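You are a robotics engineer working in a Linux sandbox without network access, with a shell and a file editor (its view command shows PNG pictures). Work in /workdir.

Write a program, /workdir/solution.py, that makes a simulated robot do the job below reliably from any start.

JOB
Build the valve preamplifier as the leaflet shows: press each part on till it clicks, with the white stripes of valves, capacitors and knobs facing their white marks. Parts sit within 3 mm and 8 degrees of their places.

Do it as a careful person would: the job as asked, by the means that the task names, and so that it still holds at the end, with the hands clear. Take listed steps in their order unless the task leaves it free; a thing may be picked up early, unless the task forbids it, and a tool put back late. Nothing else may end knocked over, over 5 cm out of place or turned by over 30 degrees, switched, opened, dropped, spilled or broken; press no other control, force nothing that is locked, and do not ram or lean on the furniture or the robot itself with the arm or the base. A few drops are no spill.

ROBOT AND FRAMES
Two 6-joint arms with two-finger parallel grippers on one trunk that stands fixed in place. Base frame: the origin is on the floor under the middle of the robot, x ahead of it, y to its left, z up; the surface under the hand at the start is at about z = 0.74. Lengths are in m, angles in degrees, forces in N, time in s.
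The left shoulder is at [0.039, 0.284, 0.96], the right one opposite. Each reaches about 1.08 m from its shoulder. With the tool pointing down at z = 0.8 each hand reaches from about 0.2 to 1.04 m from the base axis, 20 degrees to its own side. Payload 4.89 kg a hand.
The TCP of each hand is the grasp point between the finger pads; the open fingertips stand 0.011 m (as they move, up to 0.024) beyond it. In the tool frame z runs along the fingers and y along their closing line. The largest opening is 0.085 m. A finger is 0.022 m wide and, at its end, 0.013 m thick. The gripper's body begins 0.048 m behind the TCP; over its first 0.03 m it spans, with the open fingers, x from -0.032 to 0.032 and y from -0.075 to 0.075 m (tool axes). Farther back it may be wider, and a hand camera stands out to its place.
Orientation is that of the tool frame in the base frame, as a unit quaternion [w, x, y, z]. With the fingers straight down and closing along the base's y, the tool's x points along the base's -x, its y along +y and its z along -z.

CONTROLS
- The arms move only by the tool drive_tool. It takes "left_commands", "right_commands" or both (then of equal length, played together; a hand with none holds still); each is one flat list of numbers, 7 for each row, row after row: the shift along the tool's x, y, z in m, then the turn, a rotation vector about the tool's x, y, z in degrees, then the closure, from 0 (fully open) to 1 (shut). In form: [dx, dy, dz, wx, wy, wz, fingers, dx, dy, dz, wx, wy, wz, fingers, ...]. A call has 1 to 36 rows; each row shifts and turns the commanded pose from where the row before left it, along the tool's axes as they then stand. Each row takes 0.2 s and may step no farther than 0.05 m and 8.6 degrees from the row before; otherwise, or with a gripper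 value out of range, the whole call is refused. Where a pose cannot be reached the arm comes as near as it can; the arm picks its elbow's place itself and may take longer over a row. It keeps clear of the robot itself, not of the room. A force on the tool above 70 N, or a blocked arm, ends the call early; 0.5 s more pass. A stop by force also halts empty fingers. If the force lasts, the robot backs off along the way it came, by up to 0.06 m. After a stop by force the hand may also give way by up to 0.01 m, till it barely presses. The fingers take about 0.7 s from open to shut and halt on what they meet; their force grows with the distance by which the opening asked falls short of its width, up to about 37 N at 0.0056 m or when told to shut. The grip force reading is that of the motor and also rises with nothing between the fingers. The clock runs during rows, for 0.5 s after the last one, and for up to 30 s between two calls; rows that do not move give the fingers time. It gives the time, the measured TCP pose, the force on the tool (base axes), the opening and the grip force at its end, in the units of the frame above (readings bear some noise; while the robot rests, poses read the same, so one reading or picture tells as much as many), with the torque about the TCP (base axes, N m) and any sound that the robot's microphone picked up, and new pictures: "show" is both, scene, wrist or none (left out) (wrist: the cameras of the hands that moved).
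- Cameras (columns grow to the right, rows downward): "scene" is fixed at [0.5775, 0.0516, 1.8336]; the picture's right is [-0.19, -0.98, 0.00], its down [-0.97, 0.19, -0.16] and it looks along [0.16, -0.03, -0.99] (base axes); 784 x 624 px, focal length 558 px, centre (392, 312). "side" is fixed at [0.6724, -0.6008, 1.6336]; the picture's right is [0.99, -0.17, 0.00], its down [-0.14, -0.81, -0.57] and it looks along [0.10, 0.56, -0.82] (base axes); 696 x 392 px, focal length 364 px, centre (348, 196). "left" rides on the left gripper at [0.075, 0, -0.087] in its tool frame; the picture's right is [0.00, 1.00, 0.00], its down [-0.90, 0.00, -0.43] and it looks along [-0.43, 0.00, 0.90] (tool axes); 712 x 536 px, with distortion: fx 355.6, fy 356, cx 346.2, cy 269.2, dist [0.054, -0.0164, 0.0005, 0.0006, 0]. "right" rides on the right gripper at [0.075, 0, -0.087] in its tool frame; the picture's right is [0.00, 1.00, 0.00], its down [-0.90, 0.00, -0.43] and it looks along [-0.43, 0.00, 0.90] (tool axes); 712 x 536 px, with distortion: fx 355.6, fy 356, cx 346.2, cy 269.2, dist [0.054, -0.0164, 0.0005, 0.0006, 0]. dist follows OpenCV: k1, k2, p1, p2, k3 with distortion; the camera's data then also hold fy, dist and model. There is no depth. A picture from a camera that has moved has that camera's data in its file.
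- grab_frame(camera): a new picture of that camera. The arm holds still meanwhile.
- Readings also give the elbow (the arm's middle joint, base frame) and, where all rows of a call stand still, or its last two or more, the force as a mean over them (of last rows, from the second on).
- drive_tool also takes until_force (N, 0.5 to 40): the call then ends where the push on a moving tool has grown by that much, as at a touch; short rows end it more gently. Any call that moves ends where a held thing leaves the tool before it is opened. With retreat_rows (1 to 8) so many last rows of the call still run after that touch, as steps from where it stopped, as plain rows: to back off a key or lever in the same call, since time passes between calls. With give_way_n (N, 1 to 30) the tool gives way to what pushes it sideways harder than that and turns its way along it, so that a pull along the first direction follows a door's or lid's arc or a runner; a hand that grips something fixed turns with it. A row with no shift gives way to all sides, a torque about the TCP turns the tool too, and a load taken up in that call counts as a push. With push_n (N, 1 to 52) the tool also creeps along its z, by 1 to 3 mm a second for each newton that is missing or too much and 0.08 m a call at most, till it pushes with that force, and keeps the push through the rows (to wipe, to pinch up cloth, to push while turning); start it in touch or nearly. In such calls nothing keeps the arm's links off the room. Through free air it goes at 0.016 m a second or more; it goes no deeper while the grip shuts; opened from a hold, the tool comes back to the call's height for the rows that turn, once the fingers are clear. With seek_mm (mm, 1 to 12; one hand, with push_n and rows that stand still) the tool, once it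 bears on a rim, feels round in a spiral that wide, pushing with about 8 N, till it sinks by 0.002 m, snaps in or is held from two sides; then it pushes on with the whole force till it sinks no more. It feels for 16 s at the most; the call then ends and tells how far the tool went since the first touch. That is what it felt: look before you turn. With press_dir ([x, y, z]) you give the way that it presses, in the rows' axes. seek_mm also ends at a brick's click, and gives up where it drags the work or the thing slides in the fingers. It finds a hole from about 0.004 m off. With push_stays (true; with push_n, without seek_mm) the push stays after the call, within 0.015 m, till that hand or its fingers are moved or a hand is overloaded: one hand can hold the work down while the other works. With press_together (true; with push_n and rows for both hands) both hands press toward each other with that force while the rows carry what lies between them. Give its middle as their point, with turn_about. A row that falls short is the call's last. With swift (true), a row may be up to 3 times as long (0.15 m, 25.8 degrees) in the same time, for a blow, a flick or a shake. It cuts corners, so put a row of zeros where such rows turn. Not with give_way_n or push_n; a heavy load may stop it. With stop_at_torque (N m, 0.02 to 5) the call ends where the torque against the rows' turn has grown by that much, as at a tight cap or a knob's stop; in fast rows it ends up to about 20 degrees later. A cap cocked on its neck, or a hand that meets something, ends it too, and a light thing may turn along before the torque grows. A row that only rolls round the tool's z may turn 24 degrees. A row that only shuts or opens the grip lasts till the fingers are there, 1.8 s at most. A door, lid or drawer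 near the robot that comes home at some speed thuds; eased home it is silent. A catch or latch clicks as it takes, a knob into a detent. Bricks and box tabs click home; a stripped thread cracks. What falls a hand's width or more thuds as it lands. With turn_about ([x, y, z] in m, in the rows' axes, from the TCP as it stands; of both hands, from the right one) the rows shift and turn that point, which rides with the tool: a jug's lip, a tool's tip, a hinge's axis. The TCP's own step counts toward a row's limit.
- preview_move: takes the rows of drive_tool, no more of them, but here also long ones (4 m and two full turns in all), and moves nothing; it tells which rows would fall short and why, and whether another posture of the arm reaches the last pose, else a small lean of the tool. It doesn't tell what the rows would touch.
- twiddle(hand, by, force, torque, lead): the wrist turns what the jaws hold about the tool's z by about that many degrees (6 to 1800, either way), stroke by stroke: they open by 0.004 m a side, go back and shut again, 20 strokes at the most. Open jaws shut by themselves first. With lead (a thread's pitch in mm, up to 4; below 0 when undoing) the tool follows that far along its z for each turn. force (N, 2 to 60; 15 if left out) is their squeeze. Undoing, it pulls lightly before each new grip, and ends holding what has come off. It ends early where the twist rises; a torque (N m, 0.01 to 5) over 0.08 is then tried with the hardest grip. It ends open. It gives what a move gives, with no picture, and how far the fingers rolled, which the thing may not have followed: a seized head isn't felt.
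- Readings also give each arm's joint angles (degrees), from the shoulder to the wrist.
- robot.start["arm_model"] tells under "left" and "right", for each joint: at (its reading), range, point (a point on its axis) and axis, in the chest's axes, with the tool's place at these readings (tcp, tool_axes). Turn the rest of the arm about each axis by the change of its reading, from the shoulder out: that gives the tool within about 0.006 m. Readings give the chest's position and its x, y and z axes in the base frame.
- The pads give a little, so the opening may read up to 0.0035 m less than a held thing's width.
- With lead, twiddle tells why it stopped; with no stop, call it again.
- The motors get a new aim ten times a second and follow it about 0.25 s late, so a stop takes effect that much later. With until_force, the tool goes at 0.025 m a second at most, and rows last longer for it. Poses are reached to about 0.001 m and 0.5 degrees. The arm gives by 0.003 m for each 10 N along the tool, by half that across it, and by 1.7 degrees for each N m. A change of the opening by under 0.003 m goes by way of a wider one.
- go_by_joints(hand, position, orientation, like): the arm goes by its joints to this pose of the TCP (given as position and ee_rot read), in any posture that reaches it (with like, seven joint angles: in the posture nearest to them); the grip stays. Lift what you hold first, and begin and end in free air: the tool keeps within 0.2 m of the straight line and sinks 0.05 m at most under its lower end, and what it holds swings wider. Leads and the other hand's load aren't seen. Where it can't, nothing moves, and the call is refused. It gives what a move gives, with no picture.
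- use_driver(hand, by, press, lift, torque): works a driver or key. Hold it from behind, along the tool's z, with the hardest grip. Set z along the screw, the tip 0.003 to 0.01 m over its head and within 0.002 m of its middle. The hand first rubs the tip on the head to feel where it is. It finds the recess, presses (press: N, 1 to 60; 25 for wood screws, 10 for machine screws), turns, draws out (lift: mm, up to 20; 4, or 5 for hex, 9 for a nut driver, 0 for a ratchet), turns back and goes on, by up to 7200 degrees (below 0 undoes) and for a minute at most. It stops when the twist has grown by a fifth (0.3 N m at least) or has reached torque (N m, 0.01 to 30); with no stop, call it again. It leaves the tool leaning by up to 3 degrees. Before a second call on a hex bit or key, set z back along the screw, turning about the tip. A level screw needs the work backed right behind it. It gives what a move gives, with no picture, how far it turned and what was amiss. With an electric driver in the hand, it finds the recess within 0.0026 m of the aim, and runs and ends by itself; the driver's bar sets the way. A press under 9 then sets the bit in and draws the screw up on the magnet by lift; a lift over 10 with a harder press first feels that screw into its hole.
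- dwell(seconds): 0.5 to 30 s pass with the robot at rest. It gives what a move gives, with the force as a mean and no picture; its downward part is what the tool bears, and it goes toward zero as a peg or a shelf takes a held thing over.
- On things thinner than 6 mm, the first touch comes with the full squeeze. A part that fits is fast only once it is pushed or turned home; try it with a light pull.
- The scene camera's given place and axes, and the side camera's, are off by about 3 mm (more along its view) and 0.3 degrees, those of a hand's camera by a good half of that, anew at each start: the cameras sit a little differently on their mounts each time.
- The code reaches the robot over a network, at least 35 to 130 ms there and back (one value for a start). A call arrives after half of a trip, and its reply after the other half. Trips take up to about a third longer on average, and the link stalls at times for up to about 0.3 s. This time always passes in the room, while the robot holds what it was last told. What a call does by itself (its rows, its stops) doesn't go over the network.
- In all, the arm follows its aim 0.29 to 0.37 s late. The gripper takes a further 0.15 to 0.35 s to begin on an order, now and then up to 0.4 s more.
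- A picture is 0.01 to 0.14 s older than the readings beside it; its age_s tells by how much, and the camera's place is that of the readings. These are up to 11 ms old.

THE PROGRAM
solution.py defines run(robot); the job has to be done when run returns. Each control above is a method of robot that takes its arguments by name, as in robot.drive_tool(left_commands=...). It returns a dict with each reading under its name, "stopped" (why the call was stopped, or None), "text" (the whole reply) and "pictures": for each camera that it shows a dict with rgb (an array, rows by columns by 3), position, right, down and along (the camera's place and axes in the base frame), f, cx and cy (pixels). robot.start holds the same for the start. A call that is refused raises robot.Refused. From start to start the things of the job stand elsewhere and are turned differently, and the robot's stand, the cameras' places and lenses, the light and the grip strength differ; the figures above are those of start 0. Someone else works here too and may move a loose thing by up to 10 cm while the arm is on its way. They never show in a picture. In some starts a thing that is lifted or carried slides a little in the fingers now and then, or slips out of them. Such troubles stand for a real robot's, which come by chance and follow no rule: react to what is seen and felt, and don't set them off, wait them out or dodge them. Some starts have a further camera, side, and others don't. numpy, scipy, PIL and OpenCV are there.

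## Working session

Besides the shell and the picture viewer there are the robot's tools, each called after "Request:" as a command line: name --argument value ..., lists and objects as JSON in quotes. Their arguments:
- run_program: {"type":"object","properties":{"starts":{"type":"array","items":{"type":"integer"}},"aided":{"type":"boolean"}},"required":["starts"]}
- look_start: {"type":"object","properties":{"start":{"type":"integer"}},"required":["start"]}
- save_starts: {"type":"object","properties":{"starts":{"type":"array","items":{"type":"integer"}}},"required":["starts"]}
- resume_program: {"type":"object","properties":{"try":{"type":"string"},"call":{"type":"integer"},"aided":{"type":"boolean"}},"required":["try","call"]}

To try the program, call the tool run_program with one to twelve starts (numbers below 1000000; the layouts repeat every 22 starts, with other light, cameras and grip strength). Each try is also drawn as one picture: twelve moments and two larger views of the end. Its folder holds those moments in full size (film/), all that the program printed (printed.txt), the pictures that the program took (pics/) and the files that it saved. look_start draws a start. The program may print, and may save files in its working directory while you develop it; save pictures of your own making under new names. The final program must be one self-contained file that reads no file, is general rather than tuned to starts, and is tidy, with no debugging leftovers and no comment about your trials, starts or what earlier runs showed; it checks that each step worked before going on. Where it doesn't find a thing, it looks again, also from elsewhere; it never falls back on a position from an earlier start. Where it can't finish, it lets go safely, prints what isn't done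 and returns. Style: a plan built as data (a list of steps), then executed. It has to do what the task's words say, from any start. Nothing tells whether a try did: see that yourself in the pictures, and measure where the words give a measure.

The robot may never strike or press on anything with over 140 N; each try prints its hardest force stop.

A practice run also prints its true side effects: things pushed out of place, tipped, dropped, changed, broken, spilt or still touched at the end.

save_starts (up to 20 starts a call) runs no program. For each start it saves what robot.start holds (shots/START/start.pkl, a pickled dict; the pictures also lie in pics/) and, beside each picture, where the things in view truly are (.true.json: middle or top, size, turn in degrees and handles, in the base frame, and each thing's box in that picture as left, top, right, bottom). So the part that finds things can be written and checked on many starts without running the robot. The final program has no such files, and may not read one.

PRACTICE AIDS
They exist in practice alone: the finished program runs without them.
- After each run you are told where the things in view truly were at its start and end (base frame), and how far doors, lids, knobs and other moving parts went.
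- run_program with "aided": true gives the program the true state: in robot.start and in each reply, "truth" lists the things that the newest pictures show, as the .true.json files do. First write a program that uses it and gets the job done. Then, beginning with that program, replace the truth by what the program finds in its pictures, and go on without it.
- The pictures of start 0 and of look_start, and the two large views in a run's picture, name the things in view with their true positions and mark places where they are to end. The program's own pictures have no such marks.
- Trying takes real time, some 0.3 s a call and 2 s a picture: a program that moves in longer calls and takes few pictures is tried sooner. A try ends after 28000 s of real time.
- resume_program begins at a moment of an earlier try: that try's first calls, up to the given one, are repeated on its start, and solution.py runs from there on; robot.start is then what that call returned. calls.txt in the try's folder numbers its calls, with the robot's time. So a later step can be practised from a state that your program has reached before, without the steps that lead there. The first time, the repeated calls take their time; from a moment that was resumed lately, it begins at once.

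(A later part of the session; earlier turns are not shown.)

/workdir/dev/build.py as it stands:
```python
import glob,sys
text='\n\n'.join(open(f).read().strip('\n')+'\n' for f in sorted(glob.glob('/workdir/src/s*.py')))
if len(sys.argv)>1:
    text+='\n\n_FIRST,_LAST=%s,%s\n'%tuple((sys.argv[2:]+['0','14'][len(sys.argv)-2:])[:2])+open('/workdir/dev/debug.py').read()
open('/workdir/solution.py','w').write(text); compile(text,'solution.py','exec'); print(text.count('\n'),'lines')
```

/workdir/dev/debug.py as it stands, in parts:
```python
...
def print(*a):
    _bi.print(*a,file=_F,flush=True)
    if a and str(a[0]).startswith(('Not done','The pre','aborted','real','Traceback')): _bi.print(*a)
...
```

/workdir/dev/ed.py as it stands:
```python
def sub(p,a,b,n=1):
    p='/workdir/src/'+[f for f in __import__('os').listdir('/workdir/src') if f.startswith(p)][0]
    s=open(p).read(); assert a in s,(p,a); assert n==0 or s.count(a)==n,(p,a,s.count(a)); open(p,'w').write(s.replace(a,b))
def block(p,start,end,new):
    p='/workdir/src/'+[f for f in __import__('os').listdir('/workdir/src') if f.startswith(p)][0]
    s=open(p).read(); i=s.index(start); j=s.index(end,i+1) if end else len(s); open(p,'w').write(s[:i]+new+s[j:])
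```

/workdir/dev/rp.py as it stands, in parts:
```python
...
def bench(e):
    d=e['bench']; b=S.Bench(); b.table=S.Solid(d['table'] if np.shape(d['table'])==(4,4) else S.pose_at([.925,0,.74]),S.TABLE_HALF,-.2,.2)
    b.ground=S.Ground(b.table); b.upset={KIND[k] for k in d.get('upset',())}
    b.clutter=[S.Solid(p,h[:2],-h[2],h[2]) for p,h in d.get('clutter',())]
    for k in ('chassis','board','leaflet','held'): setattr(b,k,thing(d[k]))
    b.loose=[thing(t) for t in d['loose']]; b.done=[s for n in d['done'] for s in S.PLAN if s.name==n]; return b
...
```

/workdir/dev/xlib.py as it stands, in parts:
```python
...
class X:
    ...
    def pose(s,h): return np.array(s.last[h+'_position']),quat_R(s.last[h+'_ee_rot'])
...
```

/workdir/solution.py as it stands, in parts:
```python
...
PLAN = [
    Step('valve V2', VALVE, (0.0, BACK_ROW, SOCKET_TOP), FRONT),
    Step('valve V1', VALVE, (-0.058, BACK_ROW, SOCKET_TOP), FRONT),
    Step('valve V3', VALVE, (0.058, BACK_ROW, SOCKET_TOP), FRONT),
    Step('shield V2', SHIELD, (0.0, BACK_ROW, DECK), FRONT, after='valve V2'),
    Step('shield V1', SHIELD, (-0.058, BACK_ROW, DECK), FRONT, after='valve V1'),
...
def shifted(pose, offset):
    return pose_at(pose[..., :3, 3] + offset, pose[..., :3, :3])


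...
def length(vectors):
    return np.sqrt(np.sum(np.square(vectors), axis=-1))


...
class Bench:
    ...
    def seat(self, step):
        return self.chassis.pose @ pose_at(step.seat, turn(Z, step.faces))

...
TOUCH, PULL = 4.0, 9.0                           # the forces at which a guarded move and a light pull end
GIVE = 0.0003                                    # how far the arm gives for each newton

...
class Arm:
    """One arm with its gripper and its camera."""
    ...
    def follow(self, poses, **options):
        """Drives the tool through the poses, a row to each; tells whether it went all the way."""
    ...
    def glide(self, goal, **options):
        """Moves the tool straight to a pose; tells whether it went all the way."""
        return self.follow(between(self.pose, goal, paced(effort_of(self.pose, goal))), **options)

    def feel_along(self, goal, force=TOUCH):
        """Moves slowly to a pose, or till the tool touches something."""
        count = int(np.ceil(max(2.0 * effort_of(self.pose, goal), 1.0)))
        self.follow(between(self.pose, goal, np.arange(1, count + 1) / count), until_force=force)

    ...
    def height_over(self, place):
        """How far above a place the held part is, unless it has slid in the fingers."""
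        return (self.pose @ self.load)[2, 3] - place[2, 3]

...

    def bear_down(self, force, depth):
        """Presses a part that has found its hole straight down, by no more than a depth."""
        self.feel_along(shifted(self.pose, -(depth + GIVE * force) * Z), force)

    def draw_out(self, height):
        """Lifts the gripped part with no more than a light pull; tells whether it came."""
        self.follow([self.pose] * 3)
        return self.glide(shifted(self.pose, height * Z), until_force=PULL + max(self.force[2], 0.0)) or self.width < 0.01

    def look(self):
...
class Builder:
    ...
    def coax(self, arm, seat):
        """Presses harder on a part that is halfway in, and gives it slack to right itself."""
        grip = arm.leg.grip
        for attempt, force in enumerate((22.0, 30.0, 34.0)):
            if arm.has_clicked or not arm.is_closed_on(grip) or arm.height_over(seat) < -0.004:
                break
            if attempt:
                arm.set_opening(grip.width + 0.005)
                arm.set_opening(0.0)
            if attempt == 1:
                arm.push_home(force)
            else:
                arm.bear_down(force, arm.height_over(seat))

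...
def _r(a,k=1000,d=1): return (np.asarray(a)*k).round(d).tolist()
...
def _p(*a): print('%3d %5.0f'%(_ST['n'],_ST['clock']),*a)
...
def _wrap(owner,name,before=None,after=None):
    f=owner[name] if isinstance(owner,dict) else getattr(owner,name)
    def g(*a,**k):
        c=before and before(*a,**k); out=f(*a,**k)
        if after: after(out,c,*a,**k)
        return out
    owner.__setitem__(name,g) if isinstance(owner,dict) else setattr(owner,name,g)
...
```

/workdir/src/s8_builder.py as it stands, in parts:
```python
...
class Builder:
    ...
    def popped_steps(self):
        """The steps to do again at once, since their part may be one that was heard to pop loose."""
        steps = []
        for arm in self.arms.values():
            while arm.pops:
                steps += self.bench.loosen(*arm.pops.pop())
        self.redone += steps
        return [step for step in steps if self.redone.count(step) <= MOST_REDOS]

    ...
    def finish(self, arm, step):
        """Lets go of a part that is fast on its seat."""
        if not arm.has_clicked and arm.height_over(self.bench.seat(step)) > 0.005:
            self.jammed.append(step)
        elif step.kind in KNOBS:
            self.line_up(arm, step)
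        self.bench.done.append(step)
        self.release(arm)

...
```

Request:
run_program --starts '[155,157]' --aided true

```text
start 155: the program ran to its end; ended at 592 s after 229 calls; force stops 0; side effects: none; picture: runs/020_start155/film.png
truly, at the start (base frame, m): preamp chassis middle [0.8, 0.07, 0.774], turned -90.0 degrees; valve middle [0.759, 0.469, 0.78], turned 38.0 degrees; valve shield middle [0.802, -0.261, 0.774], turned 87.0 degrees; valve middle [0.763, 0.284, 0.785], turned -117.0 degrees; valve shield middle [0.923, -0.327, 0.774], turned -145.0 degrees; valve middle [0.656, 0.006, 0.78], turned 119.0 degrees; valve shield middle [0.953, 0.069, 0.774], turned 165.0 degrees; transformer middle [0.845, 0.354, 0.779], turned -84.0 degrees; transformer middle [0.662, 0.206, 0.774], turned -96.0 degrees; capacitor middle [0.907, 0.509, 0.754], turned 148.0 degrees; capacitor middle [0.674, 0.14, 0.754], turned 133.0 degrees; large knob middle [0.672, -0.145, 0.75], turned 96.0 degrees; small knob middle [0.669, -0.22, 0.75], turned 166.0 degrees; small knob middle [0.9, -0.191, 0.75], turned -71.0 degrees; large knob middle [0.938, -0.032, 0.75], turned 88.0 degrees; valve board middle [0.799, 0.319, 0.748], turned -92.0 degrees
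truly, at the end (base frame, m): preamp chassis middle [0.8, 0.07, 0.774], turned -90.0 degrees; valve middle [0.852, 0.128, 0.838], turned -90.0 degrees; valve shield middle [0.852, 0.07, 0.828], turned 147.0 degrees; valve middle [0.853, 0.07, 0.838], turned -91.0 degrees; valve shield middle [0.852, 0.012, 0.828], turned -175.0 degrees; valve middle [0.852, 0.012, 0.838], turned -90.0 degrees; valve shield middle [0.852, 0.128, 0.828], turned 76.0 degrees; transformer middle [0.851, 0.188, 0.832], turned -90.0 degrees; transformer middle [0.852, -0.049, 0.832], turned -90.0 degrees; capacitor middle [0.907, 0.509, 0.754], turned 148.0 degrees; capacitor middle [0.674, 0.14, 0.754], turned 133.0 degrees; large knob middle [0.672, -0.145, 0.75], turned 96.0 degrees; small knob middle [0.669, -0.22, 0.75], turned 166.0 degrees; small knob middle [0.9, -0.191, 0.75], turned -71.0 degrees; large knob middle [0.758, -0.365, 0.75], turned 75.0 degrees
The preamplifier is built.
real 693 in robot calls 560 pictures 47

start 157: the program ran to its end; ended at 629 s after 262 calls; force stops 0; side effects: none; picture: runs/020_start157/film.png
truly, at the start (base frame, m): preamp chassis middle [0.799, 0.032, 0.774], turned -91.0 degrees; valve middle [0.669, 0.134, 0.78], turned 137.0 degrees; valve shield middle [0.719, -0.307, 0.774], turned -43.0 degrees; valve middle [0.781, 0.246, 0.785], turned -116.0 degrees; valve shield middle [0.948, -0.21, 0.774], turned 82.0 degrees; valve middle [0.636, 0.217, 0.78], turned 134.0 degrees; valve shield middle [1.041, -0.288, 0.774], turned 60.0 degrees; transformer middle [0.939, 0.089, 0.774], turned -147.0 degrees; transformer middle [0.924, 0.243, 0.779], turned -97.0 degrees; capacitor middle [0.632, 0.003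, 0.753], turned -63.0 degrees; capacitor middle [0.669, 0.451, 0.754], turned -14.0 degrees; large knob middle [0.896, -0.343, 0.75], turned 100.0 degrees; small knob middle [0.642, -0.236, 0.75], turned -147.0 degrees; small knob middle [0.892, -0.218, 0.75], turned -14.0 degrees; large knob middle [0.72, -0.165, 0.75], turned -51.0 degrees
truly, at the end (base frame, m): preamp chassis middle [0.799, 0.031, 0.774], turned -91.0 degrees; valve middle [0.852, 0.088, 0.838], turned -92.0 degrees; valve shield middle [0.851, 0.03, 0.828], turned 15.0 degrees; valve middle [0.851, 0.03, 0.838], turned -91.0 degrees; valve shield middle [0.852, 0.088, 0.828], turned 140.0 degrees; valve middle [0.849, -0.028, 0.838], turned -91.0 degrees; valve shield middle [0.849, -0.028, 0.828], turned 118.0 degrees; transformer middle [0.853, 0.149, 0.832], turned 89.0 degrees; transformer middle [0.847, -0.088, 0.832], turned -91.0 degrees; capacitor middle [0.632, 0.003, 0.753], turned -63.0 degrees; capacitor middle [0.669, 0.451, 0.754], turned -14.0 degrees; large knob middle [0.896, -0.343, 0.75], turned 100.0 degrees; small knob middle [0.642, -0.236, 0.75], turned -147.0 degrees; small knob middle [0.892, -0.218, 0.75], turned -14.0 degrees; large knob middle [0.72, -0.165, 0.75], turned -51.0 degrees
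The preamplifier is built.
real 736 in robot calls 623 pictures 48
```

```bash
cd /workdir; for s in 155 157; do echo == $s; grep "bore\|still\|LOOS\|pop\|Setback\|draw out\|push\|shield V.:" runs/020_start$s/log.txt | sed 's/  */ /g' | cut -c1-110 | head -44; done
```

```text
== 155
 80 226 bore down 22.0 depth 9.6 went [0.2, 0.0, -0.5] [2.3 0.1 0.8] False True
 81 228 still [-0.2, 1.0, 0.5] [ 2.7 -2.6 1.5]
 82 238 l push ok snap F [0.4, -1.2, 0.8] w 0.0285 [0.0017, 0.0001, -0.0103]
 98 275 bore down 22.0 depth 3.7 went [-0.4, 0.0, -3.0] [ 0.1 -0.2 8. ] True False
 99 276 still [0.0, 0.0, -0.2] [0. 0.3 7.7]
113 311 bore down 22.0 depth 10.4 went [1.3, 0.1, -10.6] [ 1.3 -0.6 9.8] True False
114 312 still [0.0, 0.0, 0.0] [ 1.1 0.3 10.3]
116 316 shield V2: shield[0.801, -0.261, 0.774] right tilt 15 h 62 w 44 seat cost 0.2
131 354 shield V1: shield[0.952, 0.07, 0.774] left tilt 15 h 62 w 44 seat cost 0.8
146 393 bore down 22.0 depth 12.9 went [2.2, 0.4, -16.0] [1.7 0.1 7.6] True False
147 394 still [0.0, 0.0, 0.0] [3.6 0.4 7.4]
149 398 LOOSENED ['shield V1']
149 398 shield V1: shield[0.85, 0.128, 0.829] left tilt 0 h 62 w 44 seat cost 0.2
154 414 l pop F [1.5, 0.3, 2.4] w 0.0441
156 416 draw out 0.015 True [-0.5 -0.1 0.1]
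164 430 shield V3: shield[0.922, -0.328, 0.774] right tilt 15 h 62 w 44 seat cost 0.1
Setback: the shield has left the fingers
177 468 shield V3: shield[0.925, -0.266, 0.762]L right tilt 75 h 65 w 44 seat cost 2.7
205 536 bore down 22.0 depth 5.9 went [-0.2, 0.0, -2.7] [-4.4 0.4 10.6] False False
206 537 still [0.0, -0.1, -1.9] [-3.6 1. 7.2]
207 542 l push ok snap F [0.1, -0.4, 0.7] w 0.0381 [-0.0014, 0.0007, -0.0018]
225 582 bore down 22.0 depth 9.0 went [0.2, -0.3, -9.1] [-1. 2.2 7.8] True False
226 583 still [0.1, 0.0, 0.0] [-1.7 2.8 8.1]
228 588 LOOSENED []
== 157
 77 212 bore down 22.0 depth 10.2 went [0.1, 0.5, -0.1] [-0.1 -0.9 2.9] False True
 78 213 still [0.0, 0.0, 0.0] [-0.7 0. 3.5]
 79 218 l push ok snap F [-1.0, 0.7, 1.0] w 0.028 [0.0009, 0.0014, -0.011]
 97 256 bore down 22.0 depth 10.7 went [0.2, 0.2, -0.1] [-0.4 0.5 2.7] False True
 98 258 still [0.3, 0.0, 0.0] [-1.1 0.1 2.6]
 99 262 l push ok snap F [0.6, 1.5, 0.7] w 0.0277 [-0.0001, 0.002, -0.0109]
118 305 bore down 22.0 depth 10.6 went [-0.3, 0.0, 0.0] [-0.8 -0.6 1.6] False True
119 306 still [0.1, -0.2, 0.1] [-0.4 0.3 2.7]
120 311 l push ok snap F [0.3, 0.2, 1.2] w 0.0277 [0.0001, 0.0021, -0.0109]
122 314 shield V2: shield[0.718, -0.307, 0.774] right tilt 15 h 62 w 44 seat cost 0.1
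140 355 shield V1: shield[0.948, -0.212, 0.774] right tilt 15 h 62 w 44 seat cost 0.5
156 389 LOOSENED ['shield V2', 'shield V1']
156 389 shield V2: shield[0.849, 0.029, 0.829] right tilt 15 h 62 w 44 seat cost 0.2
162 403 r pop F [2.2, 0.1, 1.8] w 0.0437
164 406 draw out 0.015 True [0.7 0.1 0.3]
172 420 shield V1: shield[0.851, 0.087, 0.829] left tilt 0 h 62 w 44 seat cost 0.2
182 446 l pop F [0.4, 0.5, -0.7] w 0.0434
182 446 draw out 0.015 True [ 0.4 0.5 -0.7]
190 461 shield V3: shield[1.04, -0.29, 0.774] right tilt 30 h 61 w 44 seat cost 0.3
222 535 bore down 22.0 depth 10.4 went [-0.5, 0.4, -0.3] [0.7 1. 0.1] False True
223 536 still [0.2, -0.2, 0.0] [-1. 3.5 0.9]
224 543 r push ok snap F [-0.4, -1.1, 0.6] w 0.038 [-0.0001, 0.0037, -0.0099]
242 584 bore down 22.0 depth 9.8 went [0.9, 0.3, -9.2] [1.2 0.8 7.8] True False
243 585 still [-0.1, -0.1, -0.2] [1.5 1.2 7.7]
245 589 LOOSENED ['shield V3']
245 589 shield V3: shield[0.848, -0.029, 0.829] left tilt 15 h 62 w 44 seat cost 0.3
253 610 l pop F [0.3, -0.4, -0.6] w 0.0431
253 610 draw out 0.015 True [ 0.3 -0.4 -0.6]
```

```bash
cd /workdir; cat > /tmp/e.py <<'E'
import sys; sys.path.insert(0,'/workdir/dev')
from ed import *
sub('s7',"GIVE = 0.0003                                    # how far the arm gives for each newton","GIVE = 0.0007                                    # how far the arm gives for each newton that it presses with")
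block('s7',"    def bear_down(","    def draw_out(",'''    def bear_down(self, force, depth):
        """Presses a part that has found its hole straight down by a depth, and eases off again."""
        goal = shifted(self.pose, -(depth + GIVE * force) * Z)
        self.feel_along(goal, force)
        if not self.stop:
            self.follow([self.pose] * 3)
            self.glide(shifted(self.pose, 0.85 * (self.pose[2, 3] - goal[2, 3]) * Z))

''')
sub('s8',"enumerate((22.0, 30.0, 34.0))","enumerate((20.0, 30.0, 28.0))")
E
python3 /tmp/e.py; python3 dev/build.py debug 0 14; cat >> solution.py <<'E'
_ph=Arm.push_home
def _t(a,f):
    if f==18.0:
        B=_ST['b']; st=min(PLAN,key=lambda s:length((B.bench.seat(s)-a.pose@a.load)[:3,3])+(s.kind is not a.leg.part.kind))
        a.bear_down(20.0,a.height_over(B.bench.seat(st)))
        if a.has_clicked: return True
    return _ph(a,f)
Arm.push_home=_t
_wrap(Arm,'feel_along',None,lambda o,c,a,g,f=0:f and _p('   peak',a.force))
_wrap(Arm,'set_opening',lambda a,o:a.pose[:3,3].copy(),lambda o,c,a,w:w and length(a.pose[:3,3]-c)>.002 and _p('   sprang',_r(a.pose[:3,3]-c)))
E
```

```text
2495 lines
```

Request:
run_program --starts '[155,164]' --aided true

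```text
start 155: the program ran to its end; ended at 913 s after 358 calls; force stops 0; side effects: none; picture: runs/021_start155/film.png
truly, at the start (base frame, m): preamp chassis middle [0.8, 0.07, 0.774], turned -90.0 degrees; valve middle [0.759, 0.469, 0.78], turned 38.0 degrees; valve shield middle [0.802, -0.261, 0.774], turned 87.0 degrees; valve middle [0.763, 0.284, 0.785], turned -117.0 degrees; valve shield middle [0.923, -0.327, 0.774], turned -145.0 degrees; valve middle [0.656, 0.006, 0.78], turned 119.0 degrees; valve shield middle [0.953, 0.069, 0.774], turned 165.0 degrees; transformer middle [0.845, 0.354, 0.779], turned -84.0 degrees; transformer middle [0.662, 0.206, 0.774], turned -96.0 degrees; capacitor middle [0.907, 0.509, 0.754], turned 148.0 degrees; capacitor middle [0.674, 0.14, 0.754], turned 133.0 degrees; large knob middle [0.672, -0.145, 0.75], turned 96.0 degrees; small knob middle [0.669, -0.22, 0.75], turned 166.0 degrees; small knob middle [0.9, -0.191, 0.75], turned -71.0 degrees; large knob middle [0.938, -0.032, 0.75], turned 88.0 degrees; valve board middle [0.799, 0.319, 0.748], turned -92.0 degrees
truly, at the end (base frame, m): preamp chassis middle [0.8, 0.07, 0.774], turned -90.0 degrees; valve middle [0.852, 0.07, 0.838], turned -92.0 degrees; valve shield middle [0.852, 0.07, 0.828], turned 142.0 degrees; valve middle [0.852, 0.012, 0.838], turned -92.0 degrees; valve shield middle [0.852, 0.128, 0.828], turned -70.0 degrees; valve middle [0.852, 0.128, 0.838], turned -89.0 degrees; valve shield middle [0.852, 0.012, 0.828], turned 106.0 degrees; transformer middle [0.852, 0.187, 0.832], turned -90.0 degrees; transformer middle [0.852, -0.048, 0.832], turned -90.0 degrees; capacitor middle [0.796,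 0.158, 0.824], turned -90.0 degrees; capacitor middle [0.796, -0.018, 0.824], turned -90.0 degrees; large knob middle [0.744, -0.042, 0.807], turned -89.0 degrees; small knob middle [0.744, 0.03, 0.807], turned -90.0 degrees; small knob middle [0.744, 0.11, 0.807], turned -89.0 degrees; large knob middle [0.744, 0.182, 0.807], turned -90.0 degrees
The preamplifier is built.
real 1118 in robot calls 937 pictures 74

start 164: the program ran to its end; ended at 773 s after 312 calls; force stops 0; side effects: none; picture: runs/021_start164/film.png
truly, at the start (base frame, m): preamp chassis middle [0.842, 0.084, 0.774], turned 179.0 degrees; valve middle [0.685, -0.082, 0.78], turned 20.0 degrees; valve shield middle [0.77, -0.101, 0.774], turned 136.0 degrees; valve middle [0.636, 0.226, 0.78], turned 56.0 degrees; valve shield middle [0.877, -0.139, 0.774], turned -163.0 degrees; valve middle [0.794, 0.495, 0.78], turned 167.0 degrees; valve shield middle [0.686, -0.259, 0.774], turned -91.0 degrees; transformer middle [0.855, 0.356, 0.779], turned -82.0 degrees; transformer middle [0.94, 0.474, 0.774], turned 109.0 degrees; capacitor middle [0.645, 0.327, 0.754], turned -1.0 degrees; capacitor middle [0.768, 0.415, 0.754], turned -58.0 degrees; large knob middle [0.943, -0.117, 0.75], turned 86.0 degrees; small knob middle [0.652, -0.032, 0.75], turned -13.0 degrees; small knob middle [0.918, -0.235, 0.75], turned 3.0 degrees; large knob middle [0.801, -0.215, 0.75], turned 13.0 degrees; valve board middle [0.81, 0.32, 0.748], turned -90.0 degrees
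truly, at the end (base frame, m): preamp chassis middle [0.842, 0.084, 0.774], turned 179.0 degrees; valve middle [0.783, 0.033, 0.838], turned 179.0 degrees; valve shield middle [0.841, 0.032, 0.828], turned 150.0 degrees; valve middle [0.9, 0.031, 0.838], turned 179.0 degrees; valve shield middle [0.783, 0.033, 0.828], turned -150.0 degrees; valve middle [0.841, 0.032, 0.838], turned 179.0 degrees; valve shield middle [0.899, 0.031, 0.828], turned -62.0 degrees; transformer middle [0.959, 0.03, 0.832], turned 179.0 degrees; transformer middle [0.724, 0.035, 0.832], turned 179.0 degrees; capacitor middle [0.93, 0.087, 0.824], turned 179.0 degrees; capacitor middle [0.754, 0.09, 0.824], turned 179.0 degrees; large knob middle [0.731, 0.142, 0.807], turned 179.0 degrees; small knob middle [0.883, 0.139, 0.807], turned -180.0 degrees; small knob middle [0.803, 0.141, 0.807], turned 178.0 degrees; large knob middle [0.955, 0.138, 0.807], turned 179.0 degrees
The preamplifier is built.
real 947 in robot calls 821 pictures 68
```

```bash
cd /workdir; for s in 155 164; do echo == $s; grep "bore\|peak\|sprang\|LOOS\|pop\|Setback\|draw out" runs/021_start$s/log.txt | sed 's/  */ /g' | cut -c1-110 | awk '/peak/{p=$4 $5 $6 $7; next} {print $0, p; p=""}' | head -30; done
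```

```text
== 155
 76 227 bore down 20.0 depth 11.8 went [0.0, 0.5, -8.7] [0.3 0.2 1.1] True True [0.30.21.1]
 90 263 bore down 20.0 depth 10.4 went [1.5, -0.2, -11.1] [1.5 0.7 0.5] True True [1.50.70.5]
125 346 bore down 20.0 depth 12.7 went [0.4, 0.3, -9.4] [1.7 3.4 1.2] True True [1.73.41.2]
176 460 bore down 20.0 depth 12.4 went [0.9, 1.7, -18.4] [1.2 2.3 2.8] True False [-0.32.813.4]
190 493 bore down 20.0 depth 17.1 went [0.8, -0.2, -1.2] [ 0.1 -0.3 -2.7] False True [0.1-0.3-2.7]
205 538 bore down 20.0 depth 9.3 went [0.2, -0.3, -10.3] [-1.9 -1.3 -0.9] True True [-1.9-1.3-0.9]
235 621 bore down 20.0 depth 10.5 went [-0.1, -0.1, -0.3] [ 0.9 0. -0.4] False True [0.90.-0.4]
288 760 bore down 20.0 depth 8.6 went [-0.4, 0.3, -9.2] [-0.8 -0.2 1.3] True True [-0.8-0.21.3]
304 798 bore down 20.0 depth 10.5 went [0.5, 0.0, -13.8] [ 1.1 -0.1 -0.5] True True [1.1-0.1-0.5]
323 840 bore down 20.0 depth 9.9 went [0.0, 0.1, -12.2] [ 3.5 0.1 -1.1] True True [3.50.1-1.1]
339 872 bore down 20.0 depth 10.6 went [0.0, -0.2, -15.9] [ 7. -2. 3.3] True False [2.-3.416.8]
354 906 bore down 20.0 depth 11.5 went [1.7, -0.2, -13.0] [ 3.4 0.1 -0.2] True True [3.40.1-0.2]
== 164
 83 232 bore down 20.0 depth 4.9 went [0.3, -0.2, -5.2] [ 3.7 -1.2 -1.3] True False [0.41.918.2]
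 96 267 bore down 20.0 depth 8.7 went [0.4, 0.1, -9.0] [-6.3 -0.6 1.4] True True [-6.3-0.61.4]
108 299 bore down 20.0 depth 10.5 went [0.0, -0.3, -0.1] [-0.3 -0.5 1.7] False True [-0.3-0.51.7]
121 332 bore down 20.0 depth 12.8 went [-0.7, -0.7, -15.6] [-0.9 -2.8 -1.3] True True [-0.9-2.8-1.3]
150 397 bore down 20.0 depth 13.4 went [0.2, 0.1, -1.2] [ 0.4 1.4 -1. ] False True [0.41.4-1.
168 438 bore down 20.0 depth 9.4 went [0.1, 0.0, -10.0] [3.1 1. 1. ] True False [2.61.415.6]
169 439 sprang [-1.2, -0.4, -1.8] 
181 468 bore down 20.0 depth 10.0 went [-0.7, -0.5, -10.6] [-1.4 -2.7 -2. ] True True [-1.4-2.7-2.]
196 498 bore down 20.0 depth 8.9 went [0.1, -0.1, -9.6] [-2.3 0.6 2.7] True True [-2.30.62.7]
236 596 bore down 20.0 depth 10.6 went [0.0, -0.1, -0.1] [-1.3 -0.7 1.2] False True [-1.3-0.71.2]
251 632 bore down 20.0 depth 11.3 went [-0.8, -0.9, -13.4] [-2.8 -3.2 0.2] True True [-2.8-3.20.2]
265 667 bore down 20.0 depth 10.9 went [-0.7, 0.2, -12.3] [-4.1 0.1 3.5] True True [-4.10.13.5]
293 730 bore down 20.0 depth 11.5 went [-0.8, -1.7, -13.0] [-7.3 0.5 2.7] True True [-7.30.52.7]
308 765 bore down 20.0 depth 10.1 went [-0.1, -0.1, -11.0] [0. 0.2 0.1] True True [0.0.20.1]
```

```bash
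cd /workdir; cat > /tmp/e.py <<'E'
import sys; sys.path.insert(0,'/workdir/dev')
from ed import *
sub('s8',"""        self.redone += steps
""","""        if steps:
            print('Setback: a part popped loose; pressing on again: ' + ', '.join(step.name for step in steps))
        self.redone += steps
""")
sub('s8',"""        if not arm.has_clicked and arm.height_over(self.bench.seat(step)) > 0.005:
""","""        if not arm.has_clicked:
            print(f'{step.name} holds against a pull, but no click was heard')
        if not arm.has_clicked and arm.height_over(self.bench.seat(step)) > 0.005:
""")
E
python3 /tmp/e.py; python3 dev/build.py debug; rm -rf /tmp/src_v16; cp -r src /tmp/src_v16; rm -rf runs/016*/pics runs/017*/pics runs/02[01]*/pics
```

```text
2499 lines
```

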